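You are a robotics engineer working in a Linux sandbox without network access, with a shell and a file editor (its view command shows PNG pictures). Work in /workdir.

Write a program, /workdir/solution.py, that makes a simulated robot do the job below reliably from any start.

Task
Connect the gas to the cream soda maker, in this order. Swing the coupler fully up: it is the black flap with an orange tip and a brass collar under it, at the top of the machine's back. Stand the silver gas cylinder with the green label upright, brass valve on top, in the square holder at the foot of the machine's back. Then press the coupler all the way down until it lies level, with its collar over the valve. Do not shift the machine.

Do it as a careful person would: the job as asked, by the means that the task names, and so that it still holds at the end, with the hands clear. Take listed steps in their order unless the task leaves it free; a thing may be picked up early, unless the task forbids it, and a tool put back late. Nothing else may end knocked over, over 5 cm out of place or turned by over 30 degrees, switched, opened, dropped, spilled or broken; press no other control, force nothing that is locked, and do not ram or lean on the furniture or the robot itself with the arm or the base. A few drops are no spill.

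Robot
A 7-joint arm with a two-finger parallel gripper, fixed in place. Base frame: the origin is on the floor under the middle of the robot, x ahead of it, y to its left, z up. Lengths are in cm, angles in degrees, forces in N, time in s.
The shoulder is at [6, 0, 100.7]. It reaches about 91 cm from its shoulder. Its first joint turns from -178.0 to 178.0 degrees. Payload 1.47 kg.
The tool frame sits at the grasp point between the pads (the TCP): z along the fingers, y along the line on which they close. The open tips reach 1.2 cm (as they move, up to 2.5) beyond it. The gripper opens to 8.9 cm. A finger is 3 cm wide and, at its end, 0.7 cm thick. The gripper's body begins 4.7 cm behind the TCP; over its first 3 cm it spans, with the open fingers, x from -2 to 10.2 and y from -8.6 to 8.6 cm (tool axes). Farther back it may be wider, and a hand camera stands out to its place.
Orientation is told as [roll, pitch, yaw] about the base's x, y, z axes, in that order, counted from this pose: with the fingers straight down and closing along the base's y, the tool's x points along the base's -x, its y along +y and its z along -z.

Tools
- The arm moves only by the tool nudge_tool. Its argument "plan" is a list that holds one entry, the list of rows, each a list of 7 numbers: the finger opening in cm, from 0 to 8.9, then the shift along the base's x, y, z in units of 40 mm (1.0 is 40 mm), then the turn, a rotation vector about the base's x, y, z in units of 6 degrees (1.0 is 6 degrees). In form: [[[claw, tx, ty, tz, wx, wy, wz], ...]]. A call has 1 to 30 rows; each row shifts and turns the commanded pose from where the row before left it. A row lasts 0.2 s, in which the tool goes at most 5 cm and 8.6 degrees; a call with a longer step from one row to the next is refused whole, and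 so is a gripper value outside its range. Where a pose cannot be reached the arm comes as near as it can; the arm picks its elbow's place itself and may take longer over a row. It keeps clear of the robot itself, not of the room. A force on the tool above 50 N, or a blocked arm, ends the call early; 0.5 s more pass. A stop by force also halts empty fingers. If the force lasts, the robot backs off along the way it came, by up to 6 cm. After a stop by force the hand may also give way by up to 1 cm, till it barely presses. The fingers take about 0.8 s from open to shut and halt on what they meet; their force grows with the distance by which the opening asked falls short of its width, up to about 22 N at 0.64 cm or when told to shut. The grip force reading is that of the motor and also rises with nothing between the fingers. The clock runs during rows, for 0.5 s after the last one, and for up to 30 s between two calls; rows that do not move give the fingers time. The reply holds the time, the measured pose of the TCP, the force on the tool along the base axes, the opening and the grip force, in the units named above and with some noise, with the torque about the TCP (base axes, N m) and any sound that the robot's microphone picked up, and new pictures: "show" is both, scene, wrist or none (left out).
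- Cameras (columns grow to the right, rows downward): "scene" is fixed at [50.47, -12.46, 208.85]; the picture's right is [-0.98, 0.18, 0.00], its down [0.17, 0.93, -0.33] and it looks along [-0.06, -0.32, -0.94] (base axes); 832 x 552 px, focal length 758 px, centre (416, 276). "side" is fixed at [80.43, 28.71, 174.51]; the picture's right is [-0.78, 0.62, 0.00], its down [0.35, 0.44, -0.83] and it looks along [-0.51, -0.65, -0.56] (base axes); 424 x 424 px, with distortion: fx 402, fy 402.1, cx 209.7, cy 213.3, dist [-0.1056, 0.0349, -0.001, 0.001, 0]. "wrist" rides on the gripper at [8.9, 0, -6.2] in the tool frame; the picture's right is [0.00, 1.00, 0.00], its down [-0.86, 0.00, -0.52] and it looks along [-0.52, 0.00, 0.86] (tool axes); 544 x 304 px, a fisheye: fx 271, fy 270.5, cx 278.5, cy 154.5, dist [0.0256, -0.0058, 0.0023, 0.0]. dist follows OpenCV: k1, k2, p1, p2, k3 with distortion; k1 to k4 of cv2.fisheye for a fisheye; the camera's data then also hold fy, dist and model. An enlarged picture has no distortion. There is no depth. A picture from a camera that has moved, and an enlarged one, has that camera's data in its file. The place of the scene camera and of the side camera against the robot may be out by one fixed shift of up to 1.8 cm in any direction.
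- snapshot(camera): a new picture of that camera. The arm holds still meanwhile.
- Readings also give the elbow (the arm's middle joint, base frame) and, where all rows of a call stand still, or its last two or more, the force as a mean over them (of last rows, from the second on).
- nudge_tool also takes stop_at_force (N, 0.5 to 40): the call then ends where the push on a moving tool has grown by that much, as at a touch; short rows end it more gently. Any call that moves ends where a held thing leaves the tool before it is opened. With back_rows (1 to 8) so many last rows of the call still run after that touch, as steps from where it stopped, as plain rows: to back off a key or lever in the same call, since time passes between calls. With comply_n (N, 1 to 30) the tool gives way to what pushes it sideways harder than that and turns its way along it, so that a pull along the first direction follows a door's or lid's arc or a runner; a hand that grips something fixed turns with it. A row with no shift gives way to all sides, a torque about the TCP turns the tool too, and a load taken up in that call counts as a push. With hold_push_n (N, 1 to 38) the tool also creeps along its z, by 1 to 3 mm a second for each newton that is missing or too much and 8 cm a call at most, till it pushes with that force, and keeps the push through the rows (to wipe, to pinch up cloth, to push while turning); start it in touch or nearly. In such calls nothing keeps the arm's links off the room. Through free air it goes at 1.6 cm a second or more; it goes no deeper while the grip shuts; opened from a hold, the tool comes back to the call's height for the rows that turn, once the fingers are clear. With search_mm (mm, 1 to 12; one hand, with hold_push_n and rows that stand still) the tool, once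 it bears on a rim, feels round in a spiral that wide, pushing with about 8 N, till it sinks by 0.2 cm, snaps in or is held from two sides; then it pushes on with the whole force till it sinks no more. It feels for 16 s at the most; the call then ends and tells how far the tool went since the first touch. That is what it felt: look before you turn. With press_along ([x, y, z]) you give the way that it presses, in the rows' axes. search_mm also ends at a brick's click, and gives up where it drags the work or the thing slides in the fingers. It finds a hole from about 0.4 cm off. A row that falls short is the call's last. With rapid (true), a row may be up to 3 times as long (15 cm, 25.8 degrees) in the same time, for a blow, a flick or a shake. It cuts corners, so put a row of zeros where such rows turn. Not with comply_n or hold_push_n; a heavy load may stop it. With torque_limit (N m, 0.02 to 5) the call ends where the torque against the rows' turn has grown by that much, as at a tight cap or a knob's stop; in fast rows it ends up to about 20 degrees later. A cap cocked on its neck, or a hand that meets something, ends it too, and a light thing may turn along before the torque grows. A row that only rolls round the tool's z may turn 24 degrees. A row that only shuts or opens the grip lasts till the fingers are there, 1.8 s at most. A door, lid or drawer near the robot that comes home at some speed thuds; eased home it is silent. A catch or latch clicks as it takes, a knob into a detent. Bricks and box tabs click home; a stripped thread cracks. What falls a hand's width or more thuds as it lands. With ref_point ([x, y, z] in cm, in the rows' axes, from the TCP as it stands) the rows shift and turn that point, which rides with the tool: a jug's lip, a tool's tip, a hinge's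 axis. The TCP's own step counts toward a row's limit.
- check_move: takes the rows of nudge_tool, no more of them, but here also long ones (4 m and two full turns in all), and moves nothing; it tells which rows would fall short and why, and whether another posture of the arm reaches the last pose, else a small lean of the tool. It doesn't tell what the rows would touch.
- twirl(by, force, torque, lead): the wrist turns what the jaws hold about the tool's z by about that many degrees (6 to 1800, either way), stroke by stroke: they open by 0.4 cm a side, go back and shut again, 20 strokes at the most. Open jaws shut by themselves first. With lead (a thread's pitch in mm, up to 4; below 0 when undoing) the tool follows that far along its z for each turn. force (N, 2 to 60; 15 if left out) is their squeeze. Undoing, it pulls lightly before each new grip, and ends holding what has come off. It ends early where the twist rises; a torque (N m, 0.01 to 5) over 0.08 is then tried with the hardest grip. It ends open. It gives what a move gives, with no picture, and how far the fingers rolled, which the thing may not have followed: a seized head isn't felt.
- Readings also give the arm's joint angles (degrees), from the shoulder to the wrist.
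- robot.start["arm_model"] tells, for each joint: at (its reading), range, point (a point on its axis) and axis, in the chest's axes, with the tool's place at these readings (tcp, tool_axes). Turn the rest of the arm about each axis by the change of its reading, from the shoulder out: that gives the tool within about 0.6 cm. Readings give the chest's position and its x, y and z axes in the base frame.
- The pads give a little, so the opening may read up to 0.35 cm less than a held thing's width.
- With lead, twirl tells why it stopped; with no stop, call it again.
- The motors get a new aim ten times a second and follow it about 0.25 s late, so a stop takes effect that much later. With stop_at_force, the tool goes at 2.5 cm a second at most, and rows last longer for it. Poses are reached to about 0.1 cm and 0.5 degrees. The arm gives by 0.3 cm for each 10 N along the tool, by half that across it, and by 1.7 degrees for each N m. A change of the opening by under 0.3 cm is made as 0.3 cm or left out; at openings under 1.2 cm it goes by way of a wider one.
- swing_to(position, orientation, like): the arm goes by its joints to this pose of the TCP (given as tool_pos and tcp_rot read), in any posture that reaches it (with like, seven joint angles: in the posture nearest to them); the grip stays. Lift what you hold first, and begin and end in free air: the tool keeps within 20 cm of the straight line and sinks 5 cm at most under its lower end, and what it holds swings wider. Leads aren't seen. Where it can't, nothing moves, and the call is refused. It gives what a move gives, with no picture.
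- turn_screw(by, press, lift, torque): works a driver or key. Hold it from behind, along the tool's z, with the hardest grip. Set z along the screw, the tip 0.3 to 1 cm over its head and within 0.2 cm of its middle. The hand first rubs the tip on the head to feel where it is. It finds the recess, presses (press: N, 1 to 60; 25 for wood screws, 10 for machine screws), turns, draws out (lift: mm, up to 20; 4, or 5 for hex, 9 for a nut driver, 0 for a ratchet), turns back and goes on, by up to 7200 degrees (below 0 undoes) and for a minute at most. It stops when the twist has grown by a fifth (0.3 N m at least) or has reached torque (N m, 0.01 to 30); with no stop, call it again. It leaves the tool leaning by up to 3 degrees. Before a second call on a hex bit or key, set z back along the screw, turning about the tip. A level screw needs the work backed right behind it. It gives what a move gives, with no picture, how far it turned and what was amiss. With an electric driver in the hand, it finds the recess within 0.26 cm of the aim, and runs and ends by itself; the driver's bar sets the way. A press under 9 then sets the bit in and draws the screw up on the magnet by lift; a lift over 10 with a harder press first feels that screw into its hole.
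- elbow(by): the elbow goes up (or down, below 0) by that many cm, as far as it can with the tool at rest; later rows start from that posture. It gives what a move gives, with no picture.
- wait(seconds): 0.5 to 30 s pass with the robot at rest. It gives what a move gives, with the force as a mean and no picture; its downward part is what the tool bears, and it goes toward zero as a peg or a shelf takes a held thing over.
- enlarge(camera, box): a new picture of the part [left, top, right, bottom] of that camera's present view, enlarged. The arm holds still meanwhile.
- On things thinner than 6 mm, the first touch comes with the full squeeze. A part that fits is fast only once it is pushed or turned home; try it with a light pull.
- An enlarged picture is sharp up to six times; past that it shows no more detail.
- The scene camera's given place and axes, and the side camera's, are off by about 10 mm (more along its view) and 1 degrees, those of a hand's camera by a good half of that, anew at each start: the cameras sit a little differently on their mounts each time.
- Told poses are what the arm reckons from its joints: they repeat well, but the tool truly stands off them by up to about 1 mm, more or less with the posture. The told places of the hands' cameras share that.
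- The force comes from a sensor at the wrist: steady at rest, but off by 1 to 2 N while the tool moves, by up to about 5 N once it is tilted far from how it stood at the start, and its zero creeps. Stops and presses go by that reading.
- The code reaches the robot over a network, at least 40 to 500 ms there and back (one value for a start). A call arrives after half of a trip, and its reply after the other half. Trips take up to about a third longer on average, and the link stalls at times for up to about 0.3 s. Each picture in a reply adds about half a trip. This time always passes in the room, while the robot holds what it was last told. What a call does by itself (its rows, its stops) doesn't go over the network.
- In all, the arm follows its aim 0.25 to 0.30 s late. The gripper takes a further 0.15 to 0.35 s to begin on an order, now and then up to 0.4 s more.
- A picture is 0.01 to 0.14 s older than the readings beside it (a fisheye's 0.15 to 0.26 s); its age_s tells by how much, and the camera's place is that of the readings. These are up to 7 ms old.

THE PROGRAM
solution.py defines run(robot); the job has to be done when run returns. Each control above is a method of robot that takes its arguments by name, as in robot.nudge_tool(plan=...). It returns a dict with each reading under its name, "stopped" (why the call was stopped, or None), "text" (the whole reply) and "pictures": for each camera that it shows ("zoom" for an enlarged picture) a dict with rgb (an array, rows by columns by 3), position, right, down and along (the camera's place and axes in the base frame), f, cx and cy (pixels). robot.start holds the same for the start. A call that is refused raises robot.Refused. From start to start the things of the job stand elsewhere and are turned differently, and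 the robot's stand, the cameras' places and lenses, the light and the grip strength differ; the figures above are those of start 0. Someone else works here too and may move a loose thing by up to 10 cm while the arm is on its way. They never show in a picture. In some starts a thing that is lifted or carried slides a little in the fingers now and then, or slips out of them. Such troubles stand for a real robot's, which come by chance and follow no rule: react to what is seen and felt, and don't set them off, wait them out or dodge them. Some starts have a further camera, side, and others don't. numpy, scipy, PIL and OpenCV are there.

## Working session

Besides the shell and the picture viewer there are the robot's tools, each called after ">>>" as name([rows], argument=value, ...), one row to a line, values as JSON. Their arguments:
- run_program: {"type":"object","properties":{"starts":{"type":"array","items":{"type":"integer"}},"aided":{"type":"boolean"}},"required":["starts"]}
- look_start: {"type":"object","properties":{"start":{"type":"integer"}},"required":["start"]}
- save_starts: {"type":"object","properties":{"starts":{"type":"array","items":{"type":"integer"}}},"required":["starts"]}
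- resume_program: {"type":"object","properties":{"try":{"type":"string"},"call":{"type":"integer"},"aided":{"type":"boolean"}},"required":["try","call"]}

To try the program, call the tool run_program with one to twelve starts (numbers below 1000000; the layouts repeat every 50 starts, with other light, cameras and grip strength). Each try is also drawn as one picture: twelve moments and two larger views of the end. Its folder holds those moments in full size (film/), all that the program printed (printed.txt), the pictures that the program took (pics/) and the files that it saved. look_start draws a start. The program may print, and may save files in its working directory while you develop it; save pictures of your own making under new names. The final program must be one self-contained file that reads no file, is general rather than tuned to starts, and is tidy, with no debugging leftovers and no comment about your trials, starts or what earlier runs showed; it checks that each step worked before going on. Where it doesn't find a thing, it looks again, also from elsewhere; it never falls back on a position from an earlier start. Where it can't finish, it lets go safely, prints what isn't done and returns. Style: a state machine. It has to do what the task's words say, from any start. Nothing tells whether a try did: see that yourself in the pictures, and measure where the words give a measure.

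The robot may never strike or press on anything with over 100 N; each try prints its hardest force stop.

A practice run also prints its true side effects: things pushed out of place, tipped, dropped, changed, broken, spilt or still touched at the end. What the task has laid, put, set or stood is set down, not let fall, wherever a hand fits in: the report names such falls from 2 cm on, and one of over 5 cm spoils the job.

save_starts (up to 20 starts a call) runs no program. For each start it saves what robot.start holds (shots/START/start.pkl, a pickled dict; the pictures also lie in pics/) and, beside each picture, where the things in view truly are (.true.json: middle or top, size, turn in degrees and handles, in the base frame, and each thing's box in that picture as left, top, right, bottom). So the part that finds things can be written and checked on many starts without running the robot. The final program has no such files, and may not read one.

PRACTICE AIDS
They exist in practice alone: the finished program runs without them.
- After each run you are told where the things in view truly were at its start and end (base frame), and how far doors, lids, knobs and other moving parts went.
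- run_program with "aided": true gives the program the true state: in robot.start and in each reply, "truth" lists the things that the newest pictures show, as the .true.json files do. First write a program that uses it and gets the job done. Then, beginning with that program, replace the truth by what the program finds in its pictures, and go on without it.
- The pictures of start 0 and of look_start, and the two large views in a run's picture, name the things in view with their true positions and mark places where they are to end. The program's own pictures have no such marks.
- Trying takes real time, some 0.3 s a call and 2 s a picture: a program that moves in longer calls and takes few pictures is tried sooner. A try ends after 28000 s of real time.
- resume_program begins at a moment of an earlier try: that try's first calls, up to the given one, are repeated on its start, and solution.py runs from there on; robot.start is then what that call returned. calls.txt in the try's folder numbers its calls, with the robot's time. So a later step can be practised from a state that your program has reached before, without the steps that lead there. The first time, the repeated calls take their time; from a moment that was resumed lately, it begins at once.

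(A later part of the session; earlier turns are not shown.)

```bash
cd /workdir/dev; awk '/== pick_up/{f=1} f' ../runs/022_start14/full.txt | cut -c1-200 | sed -n 14,50p; echo ------; awk '/== pick_up/{f=1} f' ../runs/022_start24/full.txt | grep -v 'evidence\|fit confirm\|fit track' | cut -c1-200 | sed -n 10,90p
```

```text
   #42 pic 20 wrist true cyl [-33.24 -27.73  15.03] tilt 0 in hand [-5.62 -0.07 10.05]
      fit confirm_cylinder [-0.   -0.01] shares [0.66]
        evidence wrist [-33.23 -27.64   0.  ]  0.76
   #43 nudge t=74.5 [-31.79 -23.59  19.52] [-75 -35  71 130 -48  63 108] gap 7.1 F [ 0.5 -0.9 -0.7] T [-0.03  0.01 -0.07] w 8.88 rows 6  
   #44 pic 21 wrist true cyl [-33.24 -27.73  15.03] tilt 0 in hand [-3.19 -0.08  5.4 ]
      fit confirm_cylinder [-0.02 -0.04] shares [0.63]
        evidence wrist [-33.28 -27.7    0.  ]  0.75
   #45 nudge t=76.9 [-33.18 -27.29  16.95] [-81 -34  73 133 -53  57 112] gap 8.8 F [ 0.4 -0.7 -0.9] T [-0.06  0.   -0.05] w 8.88 rows 5  
   #46 nudge t=79.0 [-33.18 -27.27  16.97] [-81 -34  72 133 -53  57 112] gap 8.8 F [ 2.6  0.  -0.7] T [-0.01 -0.06 -0.1 ] w 5.91 rows 1  
   #47 nudge t=81.6 [-33.21 -27.32  20.69] [-78 -34  67 131 -52  58 107] gap 7.9 F [-0.3 -0.4 -1.2] T [-0.03 -0.01 -0.11] w 5.88 rows 4  
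Setback in PICK_UP: the cylinder did not come up with the hand
== recover
   #48 wait t=82.9 [-33.22 -27.33  20.69] [-78 -34  67 131 -52  58 107] gap 7.9 F [-0.3 -0.5 -1.3] T [-0.1  -0.02 -0.11] w 5.88   
   #49 pic 22 wrist true cyl [-33.3  -27.6   15.03] tilt 0 in hand [-5.4  -0.02  1.72]
      fit measure_slide [ 3.69  0.56 -0.03 -0.05] shares [0.7]
   #50 nudge t=84.7 [-33.23 -27.33  20.68] [-78 -34  67 131 -52  58 107] gap 7.9 F [ 0.4 -1.2 -6.8] T [-0.14 -0.01 -0.15] w 5.88 rows 4 stopped in row 2: the force on the tool changed by as much as wa
   #51 nudge t=86.2 [-33.17 -27.35  20.7 ] [-78 -34  68 131 -52  58 107] gap 8.0 F [ 0.8 -0.7 -0.5] T [-0.01  0.02 -0.11] w 7.65 rows 1  
   #52 nudge t=89.2 [-30.81 -21.01  32.46] [-69 -36  62 116 -45  73  91] gap 5.2 F [ 0.7 -0.7 -0.7] T [-0.04  0.01 -0.1 ] w 7.65 rows 11  
   -> State.ASSESS machine [ 68.59  16.82  89.97  20.25 110.31] cyl (array([ 46.85, -20.83,  89.96]), array([-33.42, -27.8 ,  -0.01]), array([0.  , 0.01, 1.  ])) cpu 0.2
== assess
   #53 pic 23 scene true cyl [-33.39 -27.56  15.03] tilt 0 in hand [-15.05   0.13  11.26]
   #54 pic 24 wrist true cyl [-33.39 -27.56  15.03] tilt 0 in hand [-15.05   0.13  11.26]
   #55 pic 25 side true cyl [-33.39 -27.56  15.03] tilt 0 in hand [-15.05   0.13  11.26]
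      fit track_body [68.61 16.8  20.14] shares [0.89 0.   0.83]
      fit track_coupler [110.12] shares [0.69 0.   0.72]
      fit confirm_cylinder [0.29 0.16] shares [0.31 0.   0.32]
        evidence scene [0.65 0.2  2.  ]  0.03
        evidence wrist [0.65 0.2  2.  ]  None
        evidence side [0.65 0.2  2.  ]  0.09
      fit confirm_cylinder [-0.03  0.1 ] shares [0.66 0.71 0.82]
        evidence scene [-33.45 -27.54   0.  ]  0.45
        evidence wrist [-33.45 -27.54   0.  ]  0.71
        evidence side [-33.45 -27.54   0.  ]  0.56
   -> State.PICK_UP machine [ 68.59  16.82  89.97  20.25 110.12] cyl (array([ 46.74, -20.6 ,  89.97]), array([-33.45, -27.54,   0.  ]), array([0., 0., 1.])) cpu 1.4
== pick_up
   #56 nudge t=93.2 [-30.8  -21.    32.43] [-69 -36  62 116 -44  73  92] gap 5.2 F [ 0.7 -0.6 -0.7] T [-0.04  0.01 -0.09] w 8.85 rows 1  
   #57 swing t=101.2 [-29.38 -16.28  40.15] [-35 -12  51  98 -65 104  95] gap 9.6 F [ 0.6 -0.3 -0.9] T [-0.07  0.01 -0.09] w 8.85 off-like 0   
------
   #42 pic 19 wrist true cyl [-29.05 -22.55  14.73] tilt 0 in hand [-12.67   0.18  13.98]
   #43 nudge t=81.5 [-26.08 -14.84  23.08] [  64   26 -125  130  -63   59  107] gap 11.8 F [ 3.3 -1.7  0.3] T [ 0.12  0.09 -0.5 ] w 8.88 rows 8  
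   #44 pic 20 wrist true cyl [-29.05 -22.55  14.73] tilt 0 in hand [-5.93  0.16 10.15]
   #45 nudge t=84.2 [-27.46 -18.44  19.55] [  59   20 -123  131  -71   56  114] gap 12.1 F [ 3.5 -1.5  0.3] T [ 0.11  0.09 -0.49] w 8.88 rows 6  
   #46 pic 21 wrist true cyl [-29.05 -22.55  14.73] tilt 0 in hand [-3.52  0.08  5.5 ]
   #47 nudge t=86.8 [-28.81 -22.11  16.95] [  52   13 -119  130  -80   56  120] gap 12.3 F [ 3.3 -1.7  0.5] T [ 0.13  0.07 -0.49] w 8.88 rows 5  
   #48 nudge t=89.0 [-28.86 -22.07  16.96] [  52   13 -119  131  -80   56  120] gap 12.3 F [ 2.6 -1.9  1.3] T [ 0.19  0.01 -0.51] w 5.92 rows 1  
   #49 nudge t=90.8 [-28.86 -22.08  20.17] [  55   17 -124  129  -76   54  114] gap 12.2 F [ 3.4 -1.4 -3.9] T [ 0.16  0.05 -0.48] w 5.88 rows 4  
   -> State.CARRY machine [ 46.04 -43.77  90.27 -24.89 109.97] cyl None cpu 7.2
   #50 swing t=96.2 [-21.82 -10.37  20.5 ] [  60   24 -111  127  -58   67  111] gap 11.7 F [ 3.5 -1.8 -9.7] T [ 0.19  0.03 -0.54] w 5.88 off-like 3   
   #51 swing t=98.4 [-20.34  -7.93  20.49] [  68   33 -119  134  -57   54  108] gap 11.1 F [  3.1  -1.9 -10.1] T [ 0.16  0.06 -0.5 ] w 5.88 off-like 2   
   #52 swing t=99.7 [-17.39  -3.22  20.53] [  69   32 -112  129  -52   62  108] gap 11.1 F [  3.3  -1.6 -10.3] T [ 0.18  0.06 -0.49] w 5.88 off-like 2   
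   #53 swing t=101.0 [-15.96  -0.74  20.57] [  77   38 -118  135  -52   51  105] gap 10.5 F [  2.8  -1.6 -10.3] T [ 0.12  0.08 -0.45] w 5.88 off-like 3   
   #54 swing t=102.2 [-14.54   1.55  20.44] [  76   38 -114  132  -49   54  104] gap 10.5 F [  2.7  -1.7 -10.1] T [ 0.15  0.05 -0.42] w 5.88 off-like 4   
   #55 swing t=104.4 [-14.57   1.54  32.  ] [  79   38 -123  121  -45   59   88] gap 10.6 F [  2.9  -1.9 -10.3] T [ 0.15  0.07 -0.47] w 5.88 off-like 1   
   #56 nudge t=107.6 [-14.4    1.64  20.1 ] [  74   41 -112  133  -46   52  104] gap 10.1 F [ 2.1 -3.6 11.7] T [ 0.24  0.18 -0.46] w 5.88 rows 11  
Setback in CARRY: the hand was held up (it fell short)
== recover
   #57 wait t=108.9 [-14.4    1.63  20.1 ] [  74   41 -112  133  -46   52  104] gap 10.1 F [ 1.9 -3.7 12. ] T [ 0.3   0.19 -0.47] w 5.88   
   #58 pic 22 wrist true cyl [-14.4    1.    14.73] tilt 0 in hand [-5.04  0.02  1.96]
      fit measure_slide [2.98 0.41 0.05 0.06] shares [0.75]
   #59 nudge t=111.0 [-14.44   1.61  20.08] [  74   41 -112  133  -46   52  103] gap 10.1 F [ 2.6 -2.1 -8.9] T [ 0.08  0.05 -0.42] w 5.88 rows 5 stopped in row 3: the force on the tool changed by as m
   #60 nudge t=112.5 [-14.51   1.57  20.11] [  74   41 -113  133  -46   52  103] gap 10.1 F [ 2.5 -1.7 -0.1] T [ 0.07  0.08 -0.41] w 7.65 rows 1  
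   #61 nudge t=115.6 [-14.52   8.35  31.86] [  83   43 -120  119  -39   67   87] gap 10.0 F [ 2.7 -1.7  0.3] T [ 0.12  0.07 -0.44] w 7.65 rows 11  
   -> State.ASSESS machine [ 46.04 -43.77  90.27 -24.89 109.97] cyl (array([ 33.42, -36.66,  90.37]), array([-14.44,   1.14,   0.1 ]), array([0., 0., 1.])) cpu 0.3
== assess
   #62 pic 23 scene true cyl [-14.53   1.05  14.73] tilt 0 in hand [-14.66  -0.01  11.49]
   #63 pic 24 wrist true cyl [-14.53   1.05  14.73] tilt 0 in hand [-14.66  -0.01  11.49]
   #64 pic 25 side true cyl [-14.53   1.05  14.73] tilt 0 in hand [-14.66  -0.01  11.49]
   -> State.PICK_UP machine [ 46.04 -43.77  90.27 -24.89 109.72] cyl (array([ 33.34, -36.67,  90.27]), array([-14.51,   1.09,   0.  ]), array([0., 0., 1.])) cpu 1.6
== pick_up
   #65 nudge t=120.1 [-14.5    8.37  31.85] [  83   43 -119  119  -39   67   87] gap 10.0 F [ 2.9 -1.7  0. ] T [ 0.08  0.09 -0.46] w 8.84 rows 1  
   #66 swing t=126.2 [-14.55  13.09  40.16] [ 106   19 -123  100  -59   96   91] gap 10.3 F [ 2.7 -2.2  0. ] T [ 0.1   0.09 -0.46] w 8.84 off-like 8 [ 114.   15. -127.  100.  -62.  100.   93.]  
   #67 pic 26 wrist true cyl [-14.53   1.05  14.73] tilt 0 in hand [-21.41   0.01  18.25]
   #68 nudge t=129.7 [-14.52  11.33  30.6 ] [ 108   21 -126  116  -58   89  103] gap 9.4 F [ 2.7 -1.8  0.1] T [ 0.09  0.09 -0.44] w 8.84 rows 10  
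   #69 pic 27 wrist true cyl [-14.53   1.05  14.73] tilt 0 in hand [-12.67  -0.01  14.04]
   #70 nudge t=132.8 [-14.65   9.27  23.11] [ 107   19 -124  125  -59   83  112] gap 10.2 F [ 2.8 -2.   0.3] T [ 0.14  0.07 -0.46] w 8.84 rows 8  
   #71 pic 28 wrist true cyl [-14.53   1.05  14.73] tilt 0 in hand [-5.97 -0.14 10.11]
   #72 nudge t=135.5 [-14.55   5.67  19.52] [ 104   17 -126  130  -64   78  117] gap 11.3 F [ 2.9 -1.8  0.3] T [ 0.12  0.09 -0.46] w 8.84 rows 6  
   #73 pic 29 wrist true cyl [-14.53   1.05  14.73] tilt 0 in hand [-3.42 -0.03  5.71]
   #74 nudge t=137.9 [-14.57   1.72  16.99] [ 102   14 -128  132  -70   74  121] gap 12.4 F [ 2.8 -1.7  0.2] T [ 0.11  0.09 -0.44] w 8.84 rows 5  
   #75 nudge t=140.4 [-14.56   1.77  17.04] [ 102   14 -128  132  -69   74  121] gap 12.4 F [ 4.7 -1.8  0.3] T [ 0.11  0.01 -0.43] w 5.88 rows 1  
   #76 nudge t=142.1 [-14.57   1.72  20.48] [ 104   17 -132  130  -67   73  115] gap 11.2 F [  2.6  -2.1 -10.4] T [ 0.16  0.06 -0.45] w 5.88 rows 4  
   -> State.CARRY machine [ 46.04 -43.77  90.27 -24.89 109.72] cyl None cpu 5.0
== carry
   #77 swing t=145.3 [-14.48   1.6   20.52] [  96   20 -126  130  -65   70  114] gap 11.5 F [  3.   -1.9 -10.4] T [ 0.14  0.09 -0.48] w 5.88 off-like 5 [ 101.   18. -130.  130.  -67.   72.  115.]  
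   #78 pic 30 scene true cyl [-14.45   0.87  18.23] tilt 0 in hand [-2.02 -0.03  1.3 ]
   #79 pic 31 wrist true cyl [-14.45   0.87  18.23] tilt 0 in hand [-2.02 -0.03  1.3 ]
   #80 pic 32 side true cyl [-14.45   0.87  18.23] tilt 0 in hand [-2.02 -0.03  1.3 ]
   #81 swing t=149.3 [-14.53   1.57  31.98] [  83   34 -125  120  -49   63   91] gap 11.0 F [  2.7  -2.1 -10.4] T [ 0.12  0.09 -0.47] w 5.88 off-like 4   
   #82 pic 33 wrist true cyl [-14.54   0.82  29.73] tilt 0 in hand [-1.99  0.    1.29]
      fit measure_slide [-0.13 -0.63  0.1   0.06] shares [0.88]
   #83 nudge t=153.4 [ 0.1   0.62 31.85] [ 31  33 -78  88 -44  67  89] gap 10.3 F [  2.9  -1.3 -10.2] T [ 0.15  0.06 -0.42] w 5.88 rows 13  
   -> State.SET_IN machine [ 46.04 -43.77  90.27 -24.89 109.72] cyl None cpu 3.1
== set_in
   #84 nudge t=156.8 [ 0.04  0.54 26.62] [ 33  34 -77  95 -45  63  96] gap 10.1 F [ 4.  -2.3  0.6] T [ 0.06  0.05 -0.45] w 6.04 rows 30 stopped in row 13: the force on the tool changed by as much as w
   #85 nudge t=158.2 [ 0.05  0.52 26.6 ] [ 32  34 -77  95 -45  63  95] gap 10.1 F [ 3.8 -2.3  1. ] T [ 0.12  0.09 -0.46] w 5.88 rows 20 stopped in row 2: the force on the tool changed by as much as wa
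   #86 pic 34 wrist true cyl [ 0.15 -0.19 16.73] tilt 0 in hand [-9.36 -0.09  3.2 ]
      fit measure_slide [ 7.64 -1.48  0.    0.07] shares [0.62]
Setback in SET_IN: the cylinder has slid out of its place in the fingers
== recover
   #87 wait t=160.2 [ 0.03  0.59 26.6 ] [ 33  34 -77  95 -45  63  96] gap 10.1 F [ 3.3 -2.8  0.4] T [ 0.04  0.09 -0.41] w 5.88   
   #88 pic 35 wrist true cyl [ 0.15 -0.19 16.73] tilt 1 in hand [-9.35 -0.1   3.25]
      fit measure_slide [ 7.65 -1.22  0.03  0.04] shares [0.59]
   #89 nudge t=162.2 [ 0.07  0.57 26.59] [ 33  34 -77  95 -45  63  95] gap 10.1 F [ 3.6 -2.4  0.4] T [ 0.04  0.14 -0.44] w 5.88 rows 8 stopped in row 2: the force on the tool changed by as much as was
   #90 nudge t=163.9 [ 0.06  0.57 26.59] [ 32  34 -77  95 -45  63  96] gap 10.1 F [ 2.7 -1.9  0. ] T [ 0.09  0.09 -0.44] w 7.65 rows 1  
   #91 nudge t=167.0 [ 0.02  7.35 38.31] [ 33  34 -77  75 -41  79  82] gap 10.1 F [ 2.4 -1.7 -0.2] T [ 0.06  0.09 -0.4 ] w 7.65 rows 11  
   -> State.ASSESS machine [ 46.04 -43.77  90.27 -24.89 109.72] cyl (array([ 46.14, -43.76,  92.22]), array([0.08, 0.04, 1.95]), array([0., 0., 1.])) cpu 0.3
== assess
   #92 pic 36 scene true cyl [ 0.24 -0.14 16.73] tilt 0 in hand [-18.95  -0.19  12.76]
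   #93 pic 37 wrist true cyl [ 0.24 -0.14 16.73] tilt 0 in hand [-18.95  -0.19  12.76]
   #94 pic 38 side true cyl [ 0.24 -0.14 16.73] tilt 0 in hand [-18.95  -0.19  12.76]
   -> State.REGRIP machine [ 46.04 -43.77  90.27 -24.89 109.73] cyl (array([ 46.26, -43.89,  92.27]), array([ 0.25, -0.02,  2.  ]), array([0., 0., 1.])) cpu 0.6
== regrip
   #95 swing t=170.5 [ 0.24  7.18 30.82] [ 35  31 -71  86 -47  77  93] gap 10.4 F [ 2.8 -2.2  0.3] T [ 0.15  0.07 -0.46] w 7.65 off-like 0   
   #96 pic 39 wrist true cyl [ 0.24 -0.14 16.73] tilt 0 in hand [-11.75   0.02  10.68]
   #97 nudge t=174.2 [ 0.27  6.28 20.59] [ 34  34 -69  98 -47  69 105] gap 9.9 F [ 2.5 -2.1  0.1] T [ 0.11  0.08 -0.43] w 7.65 rows 11  
   #98 pic 40 wrist true cyl [ 0.24 -0.14 16.73] tilt 0 in hand [-2.09  0.01  7.19]
   #99 nudge t=176.8 [ 0.32  0.56 19.04] [ 28  35 -69 100 -49  62 106] gap 9.9 F [ 2.8 -1.9 -0.1] T [ 0.09  0.09 -0.45] w 7.65 rows 6  
   #100 nudge t=178.9 [ 0.26  0.52 19.06] [ 28  35 -69 100 -49  62 106] gap 9.9 F [ 2.6 -0.7  0. ] T [ 0.12  0.29 -0.44] w 5.88 rows 1  
   #101 nudge t=180.2 [ 0.35  0.54 20.84] [ 29  34 -70  99 -49  63 104] gap 10.0 F [ 3.1 -1.7  0.2] T [ 0.05  0.08 -0.44] w 5.92 rows 2  
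```

```bash
cd /workdir/dev; awk '/HOOK dropped/{f=1} f' ../runs/022_start21/full.txt | grep -v 'evidence\|fit confirm' | cut -c1-210 | sed -n 1,100p
```

```text
HOOK dropped in
   #57 wait t=85.7 [-0.2   0.61 31.95] [  35   36   75   81 -108  113   98] gap 9.8 F [-0.1 -0.3  1.3] T [ 0.03  0.2  -0.09] w 2.13   
   #58 pic 22 wrist true cyl [-0.18  0.34 17.08] tilt 0 in hand [-14.3    0.04   4.1 ]
      fit measure_slide [ 9.28  2.44  0.05 -0.  ] shares [0.35]
   #59 nudge t=88.2 [-2.43  0.79 32.01] [  29   32   79   87 -104  113  101] gap 10.4 F [0.  1.8 1.7] T [0.44 0.04 0.01] w 2.24 rows 30 stopped in row 8: the force on the tool changed by as much as was aske 
Setback in CARRY: the hand was held up (stopped in row 8: the force on the tool changed by as much as was asked; the commanded pose now lies on the row's line, as far along as the tool got)
== recover
   #60 wait t=89.3 [-2.44  0.79 32.01] [  29   32   79   87 -104  113  101] gap 10.4 F [0.3 2.5 3.9] T [ 0.54  0.06 -0.02] w 2.24   
   #61 pic 23 wrist true cyl [-1.21  0.42 17.28] tilt 5 in hand [-14.06  -0.77   4.52]
      fit measure_slide [ 9.39  4.37 -0.01 -0.02] shares [0.39]
   #62 nudge t=91.9 [-4.31  0.96 31.93] [  25   29   81   91 -100  112  102] gap 10.8 F [-0.4  0.9  3.4] T [0.28 0.06 0.02] w 2.39 rows 28 stopped in row 9: the force on the tool changed by as much as was aske 
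Setback in RECOVER: the hand was held up (stopped in row 9: the force on the tool changed by as much as was asked; the commanded pose now lies on the row's line, as far along as the tool got)
== recover
   #63 wait t=93.0 [-4.3   1.01 31.94] [  25   29   81   91 -100  112  102] gap 10.8 F [-0.1  1.6  1.7] T [0.53 0.   0.04] w 2.39   
   #64 pic 24 wrist true cyl [-1.92  0.53 17.28] tilt 10 in hand [-13.86  -2.23   4.87]
      fit measure_slide [ 9.67  4.62 -0.01  0.04] shares [0.5]
   #65 nudge t=94.4 [-4.32  1.05 31.96] [  26   29   81   91 -100  112  102] gap 10.8 F [-0.4  1.5  1.3] T [0.38 0.05 0.  ] w 2.39 rows 15 stopped in row 2: the force on the tool changed by as much as was aske 
   #66 nudge t=96.0 [-4.32  1.02 31.94] [  26   29   81   91 -100  112  101] gap 10.8 F [-0.3  1.   1. ] T [ 0.01  0.14 -0.04] w 7.71 rows 1  
   #67 nudge t=98.8 [-6.47  7.46 43.72] [  50   28   72   67 -107  122   84] gap 9.5 F [-0.3  0.3  1. ] T [ 0.01  0.14 -0.04] w 7.71 rows 11  
   -> State.ASSESS machine [ 36.78  53.43  89.92  65.38 110.16] cyl (array([35.91, 49.58, 95.31]), array([-3.86, -0.81,  5.39]), array([-0.08,  0.02,  1.  ])) cpu 0.3
== assess
   #68 pic 25 scene true cyl [ 0.12  0.15 17.08] tilt 0 in hand [-23.28  -4.49  15.63]
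   #69 pic 26 wrist true cyl [ 0.12  0.15 17.08] tilt 0 in hand [-23.28  -4.49  15.63]
   #70 pic 27 side true cyl [ 0.12  0.15 17.08] tilt 0 in hand [-23.28  -4.49  15.63]
      fit track_body [36.59 53.13 66.17] shares [0.86 0.73 0.89]
      fit track_coupler [109.45] shares [0.51 0.32 0.73]
   -> State.REGRIP machine [ 36.78  53.43  89.92  65.38 109.45] cyl (array([36.6 , 53.54, 91.92]), array([0.02, 0.21, 2.  ]), array([0., 0., 1.])) cpu 0.6
== regrip
   #71 swing t=102.3 [-1.11  7.22 30.8 ] [100  32 -16  63 -66 100  98] gap 4.9 F [-0.5  0.4  1.1] T [ 0.03  0.12 -0.03] w 7.71 off-like 1   
   #72 pic 28 wrist true cyl [ 0.12  0.15 17.08] tilt 0 in hand [-11.4   -0.06  10.48]
   #73 nudge t=106.2 [-0.82  6.17 20.6 ] [ 99  32 -14  78 -65  94 110] gap 5.2 F [-0.5  0.2  1.5] T [0.06 0.2  0.  ] w 7.71 rows 11  
   #74 pic 29 wrist true cyl [ 0.12  0.15 17.08] tilt 0 in hand [-1.82  0.02  6.8 ]
   #75 nudge t=108.4 [ 0.23  0.23 19.1 ] [ 94  30 -16  83 -67  87 112] gap 6.6 F [-0.7  0.4  1. ] T [0.02 0.11 0.  ] w 7.71 rows 7  
   #76 nudge t=110.1 [ 0.26  0.23 19.08] [ 94  30 -16  83 -67  87 112] gap 6.6 F [-0.1  1.6  0.9] T [-0.03  0.13 -0.02] w 5.97 rows 1  
   #77 nudge t=111.3 [ 0.3   0.22 20.51] [ 94  29 -16  82 -67  88 110] gap 6.6 F [-0.4  0.  -9.1] T [0.04 0.12 0.01] w 5.93 rows 2  
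   -> State.SET_IN machine [ 36.78  53.43  89.92  65.38 109.45] cyl None cpu 0.3
== set_in
   #78 nudge t=112.1 [ 0.05  0.51 20.48] [ 94  29 -16  82 -67  88 110] gap 6.6 F [-0.4  0.4 -9.4] T [ 0.02  0.1  -0.04] w 5.93 rows 1  
   #79 nudge t=113.7 [ 0.04  0.42 19.07] [ 94  30 -15  83 -67  88 112] gap 6.6 F [-0.6  0.5 -7. ] T [0.06 0.03 0.03] w 5.93 rows 7 stopped in row 5: the force on the tool changed by as much as was aske 
   #80 pic 30 wrist true cyl [-0.    0.42 17.08] tilt 0 in hand [-1.93  0.04  0.5 ]
      fit measure_slide [-0.91  7.06  0.04  0.03] shares [0.25]
Setback in SET_IN: the cylinder has slid out of its place in the fingers
== recover
   #81 wait t=115.1 [ 0.04  0.4  19.07] [ 94  30 -15  83 -67  88 112] gap 6.6 F [-0.5  0.5 -8.6] T [0.06 0.05 0.01] w 5.93   
   #82 pic 31 wrist true cyl [-0.    0.42 17.08] tilt 0 in hand [-1.93  0.04  0.48]
      fit measure_slide [-1.11  7.02  0.04  0.03] shares [0.25]
   #83 nudge t=116.5 [ 0.03  0.42 19.07] [ 94  30 -15  83 -67  88 112] gap 6.6 F [ 0.   1.2 -6.5] T [ 0.1   0.03 -0.02] w 5.93 rows 9 stopped in row 2: the force on the tool changed by as much as was aske 
   #84 nudge t=117.7 [ 0.03  0.42 19.11] [ 94  30 -15  83 -67  88 112] gap 6.6 F [-0.6  0.3  1.1] T [ 0.03  0.13 -0.01] w 7.71 rows 1  
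   #85 nudge t=120.5 [-1.03  7.09 30.87] [ 99  32 -14  63 -67 101  97] gap 5.2 F [-0.5  0.3  0.8] T [0.03 0.1  0.  ] w 7.71 rows 11  
   -> State.ASSESS machine [ 36.78  53.43  89.92  65.38 109.45] cyl (array([36.86, 53.53, 91.99]), array([ 0.12, -0.03,  2.07]), array([-0., -0.,  1.])) cpu 0.3
== assess
   #86 pic 32 scene true cyl [-0.    0.42 17.08] tilt 0 in hand [-11.59   0.06  10.06]
   #87 pic 33 wrist true cyl [-0.    0.42 17.08] tilt 0 in hand [-11.59   0.06  10.06]
   #88 pic 34 side true cyl [-0.    0.42 17.08] tilt 0 in hand [-11.59   0.06  10.06]
      fit track_body [36.55 53.08 66.34] shares [0.87 0.89 0.9 ]
      fit track_coupler [109.61] shares [0.67 0.   0.77]
   -> State.REGRIP machine [ 36.78  53.43  89.92  65.38 109.61] cyl (array([36.31, 53.56, 91.92]), array([-0.07,  0.49,  2.  ]), array([0., 0., 1.])) cpu 0.6
== regrip
   #89 swing t=122.4 [-1.2   7.56 30.86] [ 99  32 -14  63 -67 101  98] gap 5.0 F [-0.3  0.4  1.1] T [ 0.04  0.15 -0.03] w 7.71 off-like 3   
   #90 pic 35 wrist true cyl [-0.    0.42 17.08] tilt 0 in hand [-11.47  -0.04  10.52]
   #91 nudge t=125.4 [-1.1   6.53 20.59] [100  32 -15  78 -65  95 111] gap 5.0 F [-0.2  0.4  1.1] T [ 0.04  0.14 -0.03] w 7.68 rows 11  
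   #92 pic 36 wrist true cyl [-0.    0.42 17.08] tilt 0 in hand [-1.81 -0.11  6.9 ]
   #93 nudge t=127.6 [ 0.06  0.65 19.03] [ 95  30 -16  83 -66  87 112] gap 6.4 F [-0.4  0.1  0.9] T [0.04 0.11 0.01] w 7.71 rows 7  
   #94 nudge t=129.8 [ 0.02  0.67 19.02] [ 95  30 -16  83 -66  87 112] gap 6.4 F [-0.5  0.4  0.9] T [-0.05 -0.03 -0.03] w 5.97 rows 1  
   #95 nudge t=130.8 [ 0.02  0.62 20.38] [ 95  29 -16  82 -66  88 110] gap 6.5 F [-0.2  0.7 -9.5] T [ 0.01  0.11 -0.06] w 5.97 rows 2  
   -> State.SET_IN machine [ 36.78  53.43  89.92  65.38 109.61] cyl None cpu 0.3
== set_in
   #96 nudge t=131.6 [-0.04  0.51 20.54] [ 95  29 -16  82 -66  88 110] gap 6.5 F [-0.3  0.7 -9.5] T [ 0.02  0.09 -0.08] w 5.97 rows 1  
   #97 nudge t=133.2 [-0.09  0.42 19.04] [ 95  29 -16  84 -67  87 112] gap 6.5 F [-0.7  0.7 -6.8] T [ 0.08  0.11 -0.03] w 5.97 rows 7 stopped in row 5: the force on the tool changed by as much as was aske 
   #98 pic 37 wrist true cyl [-0.14  0.25 17.08] tilt 0 in hand [-1.85  0.08  0.67]
      fit measure_slide [-0.15  0.32 -0.18  0.1 ] shares [0.8]
   #99 nudge t=134.9 [-0.07  0.47 19.06] [ 95  30 -16  84 -67  87 112] gap 6.5 F [-0.4  0.3  0.9] T [ 0.03  0.09 -0.01] w 7.71 rows 1  
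   #100 nudge t=137.7 [-1.08  7.19 30.92] [100  32 -14  63 -66 101  97] gap 5.1 F [-0.1  0.3  0.6] T [ 0.03  0.09 -0.02] w 7.71 rows 11  
   -> State.ASSESS machine [ 36.78  53.43  89.92  65.38 109.61] cyl (array([36.78, 53.43, 92.11]), array([-0.  ,  0.  ,  2.19]), array([-0., -0.,  1.])) cpu 0.2
== assess
   #101 pic 38 scene true cyl [-0.14  0.25 17.08] tilt 0 in hand [-11.57   0.15  10.33]
   #102 pic 39 wrist true cyl [-0.14  0.25 17.08] tilt 0 in hand [-11.57   0.15  10.33]
   #103 pic 40 side true cyl [-0.14  0.25 17.08] tilt 0 in hand [-11.57   0.15  10.33]
      fit track_body [36.55 53.09 66.36] shares [0.89 0.82 0.93]
      fit track_coupler [109.61] shares [0.69 0.   0.77]
   -> State.PRESS_COUPLER machine [ 36.78  53.43  89.92  65.38 109.61] cyl (array([36.43, 53.38, 91.92]), array([-0.19,  0.3 ,  2.  ]), array([0., 0., 1.])) cpu 0.6
== press_coupler
   #104 nudge t=140.7 [-1.09  7.19 30.91] [100  32 -14  63 -66 101  97] gap 5.1 F [-0.2  0.4  0.8] T [ 0.02  0.1  -0.04] w 0.0 rows 1  
   #105 swing t=142.2 [-3.76  9.34 25.36] [100  25 -12  72 -54  97  91] gap 4.7 F [-0.5  0.1  0.8] T [0.04 0.06 0.02] w 0.0 off-like 2   
   #106 swing t=143.6 [-12.61  -5.24  45.97] [ 90   6 -18  61 -44  98 120] gap 5.1 F [-0.3  0.5  0.5] T [-0.05  0.   -0.05] w 0.0 off-like 1   
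   #107 swing t=146.1 [-10.53  -5.68  46.61] [ 98 -20 -34  89 -16  58  38] gap 12.3 F [-0.7  0.8  0.6] T [-0.14 -0.02 -0.12] w 0.0 off-like 1   
   #108 swing t=149.2 [-13.59 -15.84  45.01] [ 35   5 -24  82 -99 -64  98] gap 12.2 F [-1.   0.6  1.2] T [-0.18  0.04 -0.17] w 0.0 off-like 143 [105. -44. -49. 118.  13.  17. -45.]  
   #109 swing t=150.9 [-13.56 -15.86  44.98] [  -6    5   21   82 -103  -61   99] gap 12.2 F [-1.   0.7  1.3] T [-0.2   0.04 -0.16] w 0.0 off-like 3   
   #110 pic 41 scene true cyl [-0.14  0.25 17.08] tilt 0 in hand [-25.45 -13.84  19.46]
   #111 pic 42 wrist true cyl [-0.14  0.25 17.08] tilt 0 in hand [-25.45 -13.84  19.46]
   #112 pic 43 side true cyl [-0.14  0.25 17.08] tilt 0 in hand [-25.45 -13.84  19.46]
      fit track_body [36.56 53.15 66.28] shares [0.95 0.69 0.91]
   #113 nudge t=156.9 [ -1.83 -14.03  43.38] [  12   22   21   60 -119  -47  112] gap 10.8 F [-0.9  0.5  1.1] T [-0.14  0.03 -0.14] w 0.0 rows 13  
   #114 nudge t=163.5 [-1.86  0.26 43.34] [  19    2   24   86 -109  -34  106] gap 12.3 F [-1.2  0.6  1. ] T [-0.15  0.02 -0.18] w 0.0 rows 30  
   #115 nudge t=165.7 [-1.89  2.65 39.89] [ 19  -2  24 100 -91 -31  87] gap 12.5 F [-0.8  1.2  1.5] T [-0.22  0.05 -0.14] w 0.0 rows 8  
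   #116 nudge t=169.7 [-1.98  2.63 37.99] [ 19  -4  24 111 -71 -33  66] gap 12.2 F [-1.   0.9  2.8] T [-0.2   0.04 -0.17] w 0.0 rows 23 stopped in row 17: the force on the tool changed by as much as was ask 
   #117 nudge t=170.7 [-1.72  2.56 39.84] [ 19  -2  24 100 -92 -31  88] gap 12.5 F [-0.6  0.6  1.6] T [-0.23  0.05 -0.13] w 0.0 rows 2  
   #118 nudge t=173.1 [-13.52   0.81  44.51] [ 13 -19  14 106 -99 -48 101] gap 9.2 F [-0.8  0.7  1.1] T [-0.17  0.03 -0.14] w 0.0 rows 9  
   -> State.ASSESS machine [ 36.78  53.43  89.92  65.38 109.61] cyl (array([36.43, 53.38, 91.92]), array([-0.19,  0.3 ,  2.  ]), array([0., 0., 1.])) cpu 0.8
== assess
```

```bash
cd /workdir/dev; awk '/HOOK dropped/{f=1} f' ../runs/022_start21/full.txt | grep -v 'evidence\|fit confirm' | cut -c1-210 | sed -n 101,135p; grep -h 'off-like' ../runs/01[78]*/full.txt ../runs/02[12]*/full.txt | awk '{for(i=1;i<=NF;i++) if($i=="off-like") print $(i+1)}' | sort -n | awk '{a[int($1/10)]++} END{for(k in a) print k*10, a[k]}' | sort -n
```

```text
   #119 pic 44 scene true cyl [-0.14  0.25 17.08] tilt 0 in hand [-25.27   2.72  16.91]
   #120 pic 45 wrist true cyl [-0.14  0.25 17.08] tilt 0 in hand [-25.27   2.72  16.91]
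   #121 pic 46 side true cyl [-0.14  0.25 17.08] tilt 0 in hand [-25.27   2.72  16.91]
      fit track_body [36.57 53.17 66.27] shares [0.74 0.72 0.89]
      fit track_coupler [0.42] shares [0.21 0.21 0.84]
   -> State.PRESS_COUPLER machine [36.78 53.43 89.92 65.38  0.42] cyl (array([36.48, 53.49, 91.92]), array([-0.07,  0.3 ,  2.  ]), array([0., 0., 1.])) cpu 0.5
== press_coupler
   #122 swing t=175.7 [-13.67   3.32  42.47] [  25  -29   13  115 -108  -28  113] gap 8.9 F [-1.1  1.   1. ] T [-0.14  0.06 -0.2 ] w 0.0 off-like 5   
   #123 pic 47 scene true cyl [-0.14  0.25 17.08] tilt 0 in hand [-23.3    2.38  16.99]
   #124 pic 48 wrist true cyl [-0.14  0.25 17.08] tilt 0 in hand [-23.3    2.38  16.99]
   #125 pic 49 side true cyl [-0.14  0.25 17.08] tilt 0 in hand [-23.3    2.38  16.99]
      fit track_body [36.59 53.15 66.22] shares [0.92 0.58 0.9 ]
   #126 nudge t=181.6 [-1.86  2.69 40.85] [  20   -8   28   99 -109  -16  111] gap 10.7 F [-1.3  0.8  1.3] T [-0.19  0.07 -0.2 ] w 0.0 rows 13  
   #127 nudge t=186.0 [-1.82  3.14 39.93] [  45   -8    6  103 -105  -12  104] gap 12.1 F [-0.7  0.7  1.4] T [-0.2   0.1  -0.12] w 0.0 rows 19  
   #128 nudge t=191.2 [-2.01  3.12 37.86] [ 102  -12  -40  104 -147    2  140] gap 12.5 F [ 0.5  6.8 39.4] T [ 0.63 -0.37 -0.11] w 0.0 rows 23  
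   #129 nudge t=193.2 [-1.81  3.14 38.12] [126 -22 -60 111 -97   9  79] gap 11.9 F [ 1.9  5.1 24.3] T [ 0.36 -0.24 -0.22] w 0.0 rows 3  
Setback in PRESS_COUPLER: the hand was held up (it fell short)
== recover
   #130 wait t=194.3 [-1.81  3.14 38.13] [126 -22 -60 111 -97   9  79] gap 11.9 F [ 1.4  4.5 24. ] T [ 0.34 -0.23 -0.22] w 0.0   
   #131 nudge t=197.0 [-13.56   3.84  41.43] [113 -47 -35 128 -80  28  57] gap 9.9 F [-0.9  0.9  1.3] T [-0.18  0.06 -0.16] w 0.0 rows 10  
   -> State.ASSESS machine [36.78 53.43 89.92 65.38  0.42] cyl (array([36.48, 53.49, 91.92]), array([-0.07,  0.3 ,  2.  ]), array([0., 0., 1.])) cpu 0.0
== assess
   #132 pic 50 scene true cyl [ 2.71  0.02 17.08] tilt 0 in hand [-20.19   2.92  21.36]
   #133 pic 51 wrist true cyl [ 2.67  0.11 17.08] tilt 0 in hand [-20.2    2.83  21.31]
   #134 pic 52 side true cyl [ 2.67  0.11 17.08] tilt 0 in hand [-20.2    2.83  21.31]
      fit track_body [37.32 54.26 69.42] shares [0.69 0.29 0.5 ]
      fit track_coupler [0.49] shares [0.2  0.27 0.56]
   -> State.LIFT_COUPLER machine [37.32 54.26 89.92 69.42  0.49] cyl (array([37.87, 56.11, 91.92]), array([1.92, 0.14, 2.  ]), array([0., 0., 1.])) cpu 0.4
== lift_coupler
   #135 swing t=200.2 [-13.74   4.64  34.78] [ 68 -32 -10 147 -22 -18  14] gap 11.7 F [-1.2  0.6  1.6] T [-0.21  0.09 -0.19] w 0.0 off-like 1   
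   #136 pic 53 scene true cyl [ 1.7   0.13 17.08] tilt 0 in hand [-15.34   3.68  17.97]
   #137 pic 54 wrist true cyl [ 1.7   0.13 17.08] tilt 0 in hand [-15.34   3.68  17.97]
   #138 pic 55 side true cyl [ 1.7   0.13 17.08] tilt 0 in hand [-15.34   3.68  17.97]
      fit track_body [37.35 54.34 69.5 ] shares [0.71 0.35 0.48]
   #139 nudge t=206.1 [-1.8   4.06 33.17] [ 67  -7  -8 128 -18 -24  15] gap 12.6 F [-1.1  0.6  1.1] T [-0.14  0.04 -0.17] w 0.0 rows 13  
0 506
10 19
20 17
30 10
40 8
50 4
60 2
70 2
90 1
100 2
140 1
170 1
210 1
```

```bash
cd /workdir/dev; for d in ../runs/01[78]* ../runs/02[12]*; do awk -v d=$(basename $d) '/^==/{s=$2} /swing|nudge/{ if ($0 ~ /off-like/) {split($0,a,"off-like "); split(a[2],b," "); if (b[1]>10) {match(prev,/\] \[[^]]*\] gap/); p=substr(prev,RSTART+2,RLENGTH-6); match($0,/\] \[[^]]*\] gap [-0-9.]*/); print d, s, "from", p, "got", substr($0,RSTART+2,RLENGTH-2), "like", a[2]}}; prev=$0}' $d/full.txt; done | sed 's/  */ /g' | cut -c1-190
```

```text
017_start1 survey from [ 40 -22 -31 81 -40 105 -149] got [ -38 27 -67 55 88 132 -150] gap 10.8 like 101 [ 63. -54. -67. 61. -12. 98. -113.] 
017_start1 survey from [ -33 35 -113 58 83 128 -146] got [ 2 40 -129 89 88 117 -112] gap 10.5 like 12 [ -8. 49. -132. 89. 100. 128. -111.] 
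017_start1 survey from [ 2 40 -129 89 88 117 -112] got [-115 -8 30 93 -106 -78 99] gap 12.6 like 211 [ 28. 55. -147. 120. 105. 117. -79.] 
017_start1 survey from [ -95 -25 32 108 -117 -45 124] got [ -76 -42 35 125 -117 -12 138] gap 5.4 like 11 [ -76. -42. 36. 123. -126. -12. 149.] 
017_start1 carry from [-92 -43 51 158 -12 -23 42] got [-83 -54 56 157 -5 -11 49] gap 7.7 like 12 [-84. -55. 54. 157. -17. -11. 59.] 
017_start1 carry from [-89 -54 60 128 -25 40 76] got [-88 -35 67 112 -44 67 91] gap 9.9 like 21 [-98. -52. 66. 114. -24. 57. 77.] 
017_start1 pick_up from [-85 -35 71 103 -42 79 87] got [-76 -23 75 94 -53 94 89] gap 9.4 like 11 [-82. -34. 72. 95. -43. 86. 83.] 
017_start13 survey from [110 -41 -23 136 22 21 -40] got [125 -42 -10 150 47 -16 -51] gap 0.1 like 48 [115. -42. -14. 154. -0. -14. -9.] 
017_start13 carry from [ 52 54 106 118 -104 148 125] got [ 48 41 112 106 -104 143 109] gap 0.6 like 11 [ 53. 50. 114. 108. -114. 151. 105.] 
017_start3 survey from [-97 -14 50 70 39 112 141] got [-24 -17 55 89 -44 98 144] gap 5.9 like 58 [-75. -65. 49. 92. 14. 84. 103.] 
017_start3 survey from [ 8 -40 11 137 -36 29 46] got [ 1 -45 -7 153 -42 -13 36] gap 6.3 like 28 [ 5. -46. -3. 156. -14. -13. 11.] 
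017_start3 press_coupler from [ 33 -26 -15 106 -39 52 17] got [ 15 -29 -32 114 59 32 -76] gap 11.6 like 71 [ 53. -53. -52. 119. -12. 18. -27.] 
018_start0 survey from [ 32 -34 -37 86 -31 93 -136] got [ -11 -28 -40 102 28 67 -119] gap 7.8 like 30 [ 18. -45. -49. 103. -1. 62. -99.] 
018_start19 survey from [ 77 -38 -35 76 -28 132 -152] got [ 23 -46 -52 65 -37 109 -174] gap 9.8 like 27 [ 42. -59. -33. 63. -64. 124. -163.] 
018_start19 survey from [ 36 -60 -73 47 -9 91 -57] got [ 8 -52 -67 89 20 58 -70] gap 8.6 like 11 [ 11. -58. -64. 90. 9. 57. -64.] 
018_start19 carry from [ 45 -16 -132 123 -22 -28 4] got [ 47 1 -136 138 -25 -34 18] gap 10.2 like 14 [ 61. 1. -150. 138. -24. -35. 17.] 
018_start19 press_coupler from [ 12 -30 -70 82 15 55 -29] got [ 6 -19 -84 90 56 40 -78] gap 11.8 like 50 [ 15. -45. -72. 94. 6. 26. -49.] 
018_start2 survey from [ 37 -53 -38 94 -37 96 -121] got [ -19 -31 -43 100 29 78 -125] gap 5.6 like 47 [ 23. -63. -46. 101. -18. 74. -91.] 
018_start2 press_coupler from [-128 35 120 88 -16 49 8] got [-155 40 130 91 58 40 -76] gap 10.5 like 63 [-128. 65. 136. 95. -5. 25. -39.] 
018_start20 survey from [ 156 -35 -53 75 -25 96 -167] got [ 65 18 -39 59 70 114 -146] gap 11.4 like 105 [ 170. -43. -81. 65. 3. 89. -119.] 
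018_start20 survey from [-35 33 107 107 12 39 -48] got [ -74 52 160 126 46 20 -125] gap 9.5 like 64 [-50. 63. 146. 129. -18. 13. -78.] 
018_start4 survey from [ 87 -34 -22 93 -14 90 -152] got [ 53 -25 -30 102 40 81 -131] gap 12.1 like 26 [ 79. -36. -42. 103. 23. 73. -119.] 
018_start4 survey from [ 43 -35 -4 132 44 28 -49] got [ 52 -40 19 148 56 -16 -41] gap 6.5 like 24 [ 48. -42. 17. 152. 32. -14. -19.] 
018_start6 survey from [-88 -44 38 86 41 100 136] got [-14 2 57 78 -60 108 150] gap 12.4 like 77 [-86. -61. 55. 83. 16. 84. 105.] 
018_start6 survey from [-14 2 57 78 -60 108 150] got [-32 2 75 78 -62 108 150] gap 12.4 like 11 [-40. 5. 86. 78. -65. 110. 151.] 
018_start6 survey from [-32 2 75 78 -62 108 150] got [-32 2 75 78 -62 108 150] gap 12.4 like 11 [-40. 5. 86. 78. -65. 110. 151.] 
018_start6 survey from [-32 2 75 78 -62 108 150] got [-32 2 75 78 -62 108 150] gap 12.4 like 11 [-40. 5. 86. 78. -65. 110. 151.] 
018_start6 survey from [-32 2 75 78 -62 108 150] got [-32 2 75 78 -62 108 150] gap 12.4 like 11 [-40. 5. 86. 78. -65. 110. 151.] 
018_start6 survey from [-32 2 75 78 -62 108 150] got [-32 2 75 78 -62 108 150] gap 12.4 like 11 [-40. 5. 86. 78. -65. 110. 151.] 
018_start6 survey from [ 13 -28 7 130 -39 28 46] got [ -8 -32 0 146 -40 -19 37] gap 4.8 like 30 [ 2. -33. -1. 149. -10. -18. 9.] 
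018_start6 press_coupler from [-106 -24 109 68 -32 62 53] got [-99 4 114 87 -29 40 24] gap 12.5 like 12 [-111. 3. 125. 87. -26. 39. 22.] 
018_start6 press_coupler from [-98 28 123 102 -22 27 -9] got [-108 44 139 116 17 15 -65] gap 10.2 like 27 [-99. 51. 133. 117. -10. 14. -45.] 
018_start7 survey from [ 37 -45 -46 77 -42 102 -151] got [ 30 -18 -103 72 37 90 -134] gap 11.7 like 53 [ 37. -55. -63. 74. -16. 84. -105.] 
018_start8 survey from [ 84 -3 -65 59 -3 122 -163] got [ 38 -35 -34 89 -14 93 -166] gap 11.3 like 27 [ 65. -47. -35. 87. -34. 102. -151.] 
018_start8 survey from [ 40 -36 -34 88 -15 94 -166] got [ -2 -6 -47 83 52 102 -145] gap 12.5 like 50 [ 48. -35. -65. 86. 19. 85. -125.] 
018_start8 survey from [ 3 -40 -32 124 35 37 -30] got [ 18 -48 -13 154 30 -11 -39] gap 10.1 like 26 [ 16. -48. -18. 155. 4. -11. -17.] 
021_start10 survey from [ 40 -19 -31 79 -38 105 -149] got [ -33 24 -68 58 84 129 -150] gap 11.0 like 90 [ 57. -36. -89. 63. 15. 96. -127.] 
021_start10 survey from [ -45 18 -43 59 72 121 -149] got [-118 -10 33 94 -105 -78 99] gap 12.5 like 178 [-85. -37. 10. 121. 73. 70. -77.] 
021_start11 survey from [-36 -20 11 89 18 124 128] got [ 44 -19 29 97 -49 94 143] gap 1.6 like 32 [ 12. -30. 46. 98. -34. 83. 133.] 
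021_start11 survey from [ 56 -39 16 124 -60 63 76] got [ 54 -42 -27 146 -76 -14 55] gap 10.6 like 41 [ 58. -46. -23. 153. -35. -11. 17.] 
021_start11 pick_up from [ 69 -36 -68 130 58 66 -111] got [ 53 -41 -49 93 59 87 -93] gap 10.5 like 24 [ 73. -58. -44. 96. 36. 71. -82.] 
021_start12 survey from [-78 -36 35 88 32 94 136] got [-24 -13 49 89 -48 92 142] gap 8.4 like 40 [-64. -40. 59. 92. -14. 77. 121.] 
021_start12 survey from [-28 -14 51 89 -46 91 141] got [ 41 -29 -2 117 -74 76 84] gap 12.0 like 32 [ 9. -31. 17. 118. -62. 62. 79.] 
021_start12 survey from [ 28 -32 -12 133 -52 31 50] got [ -1 -32 -16 144 -59 -21 46] gap 7.4 like 29 [ 10. -35. -19. 148. -30. -17. 17.] 
021_start12 stand_up from [ 69 -27 -39 132 -38 67 78] got [ 41 -29 -55 120 65 90 68] gap 11.5 like 33 [ 69. -63. -60. 124. 35. 62. 87.] 
021_start15 survey from [ 160 -24 -62 72 -17 91 -166] got [ 78 -28 -2 114 32 46 -102] gap 6.3 like 42 [119. -35. -29. 115. -2. 40. -79.] 
021_start15 survey from [-13 6 105 106 6 -36 -36] got [-29 43 124 133 15 -7 -49] gap 10.1 like 11 [-29. 43. 126. 132. 26. -7. -59.] 
021_start9 survey from [ 45 -41 -46 79 -42 99 -141] got [ 12 -23 -69 86 28 76 -125] gap 11.8 like 23 [ 25. -39. -65. 88. 5. 71. -111.] 
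022_start14 survey from [ 82 -17 -34 78 -36 101 -154] got [ 31 -30 -30 107 28 62 -113] gap 11.8 like 24 [ 55. -40. -41. 108. 6. 57. -99.] 
022_start14 survey from [ 18 -36 -25 120 44 44 -64] got [ 33 -26 -2 141 40 -22 -36] gap 12.0 like 27 [ 17. -26. 5. 144. 13. -20. -9.] 
022_start17 survey from [ 167 -24 -69 68 -18 92 -168] got [ 75 -26 -2 111 35 46 -105] gap 7.0 like 49 [124. -35. -35. 113. -5. 40. -79.] 
022_start17 survey from [-15 33 82 88 55 47 -60] got [-53 35 130 113 79 46 -67] gap 11.1 like 29 [-31. 55. 127. 116. 50. 24. -54.] 
022_start18 survey from [ 34 -44 -45 78 -40 101 -152] got [ 25 -15 -102 74 40 92 -136] gap 12.0 like 31 [ 25. -38. -75. 77. 9. 82. -119.] 
022_start21 survey from [ 46 -37 -14 122 54 52 -69] got [ 77 -29 4 142 53 -22 -46] gap 8.0 like 32 [ 62. -32. 9. 147. 22. -19. -15.] 
022_start21 press_coupler from [ 98 -20 -34 89 -16 58 38] got [ 35 5 -24 82 -99 -64 98] gap 12.2 like 143 [105. -44. -49. 118. 13. 17. -45.] 
022_start22 survey from [ 90 -39 -22 95 -18 93 -150] got [ 52 -28 -32 103 38 83 -131] gap 11.9 like 28 [ 80. -41. -43. 104. 18. 74. -117.] 
022_start22 survey from [ 39 -30 -30 113 54 72 -79] got [ 50 -47 17 152 55 -11 -40] gap 7.0 like 24 [ 49. -48. 14. 156. 31. -11. -19.] 
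022_start23 survey from [-74 -28 54 81 11 101 136] got [-27 -13 63 84 -47 104 147] gap 7.5 like 28 [-55. -39. 63. 88. -19. 89. 129.] 
022_start23 survey from [-27 -13 63 85 -47 103 147] got [ 46 -25 6 113 -71 89 88] gap 10.8 like 32 [ 14. -30. 26. 114. -60. 76. 83.] 
022_start23 survey from [ 29 -36 3 135 -37 41 46] got [ -4 -46 0 153 -45 -12 43] gap 4.3 like 47 [ 1. -47. 7. 157. 2. -12. 3.] 
022_start24 survey from [ 15 -45 -32 90 -30 98 -149] got [ -30 -19 -49 92 40 90 -136] gap 8.0 like 30 [ 0. -40. -56. 94. 14. 79. -119.] 
022_start24 pick_up from [ 46 18 -138 88 -54 29 76] got [ 70 28 -132 109 -53 70 83] gap 11.7 like 16 [ 54. 40. -126. 110. -38. 61. 75.] 
022_start25 survey from [ 45 -39 -18 123 51 55 -69] got [ 73 -36 3 148 49 -19 -43] gap 9.1 like 30 [ 64. -37. 4. 151. 19. -16. -15.] 
022_start25 look_around from [ 90 -21 -13 110 -12 119 8] got [ 52 -46 -2 103 18 93 -37] gap 6.9 like 42 [ 94. -50. -12. 103. -8. 90. -13.] 
```

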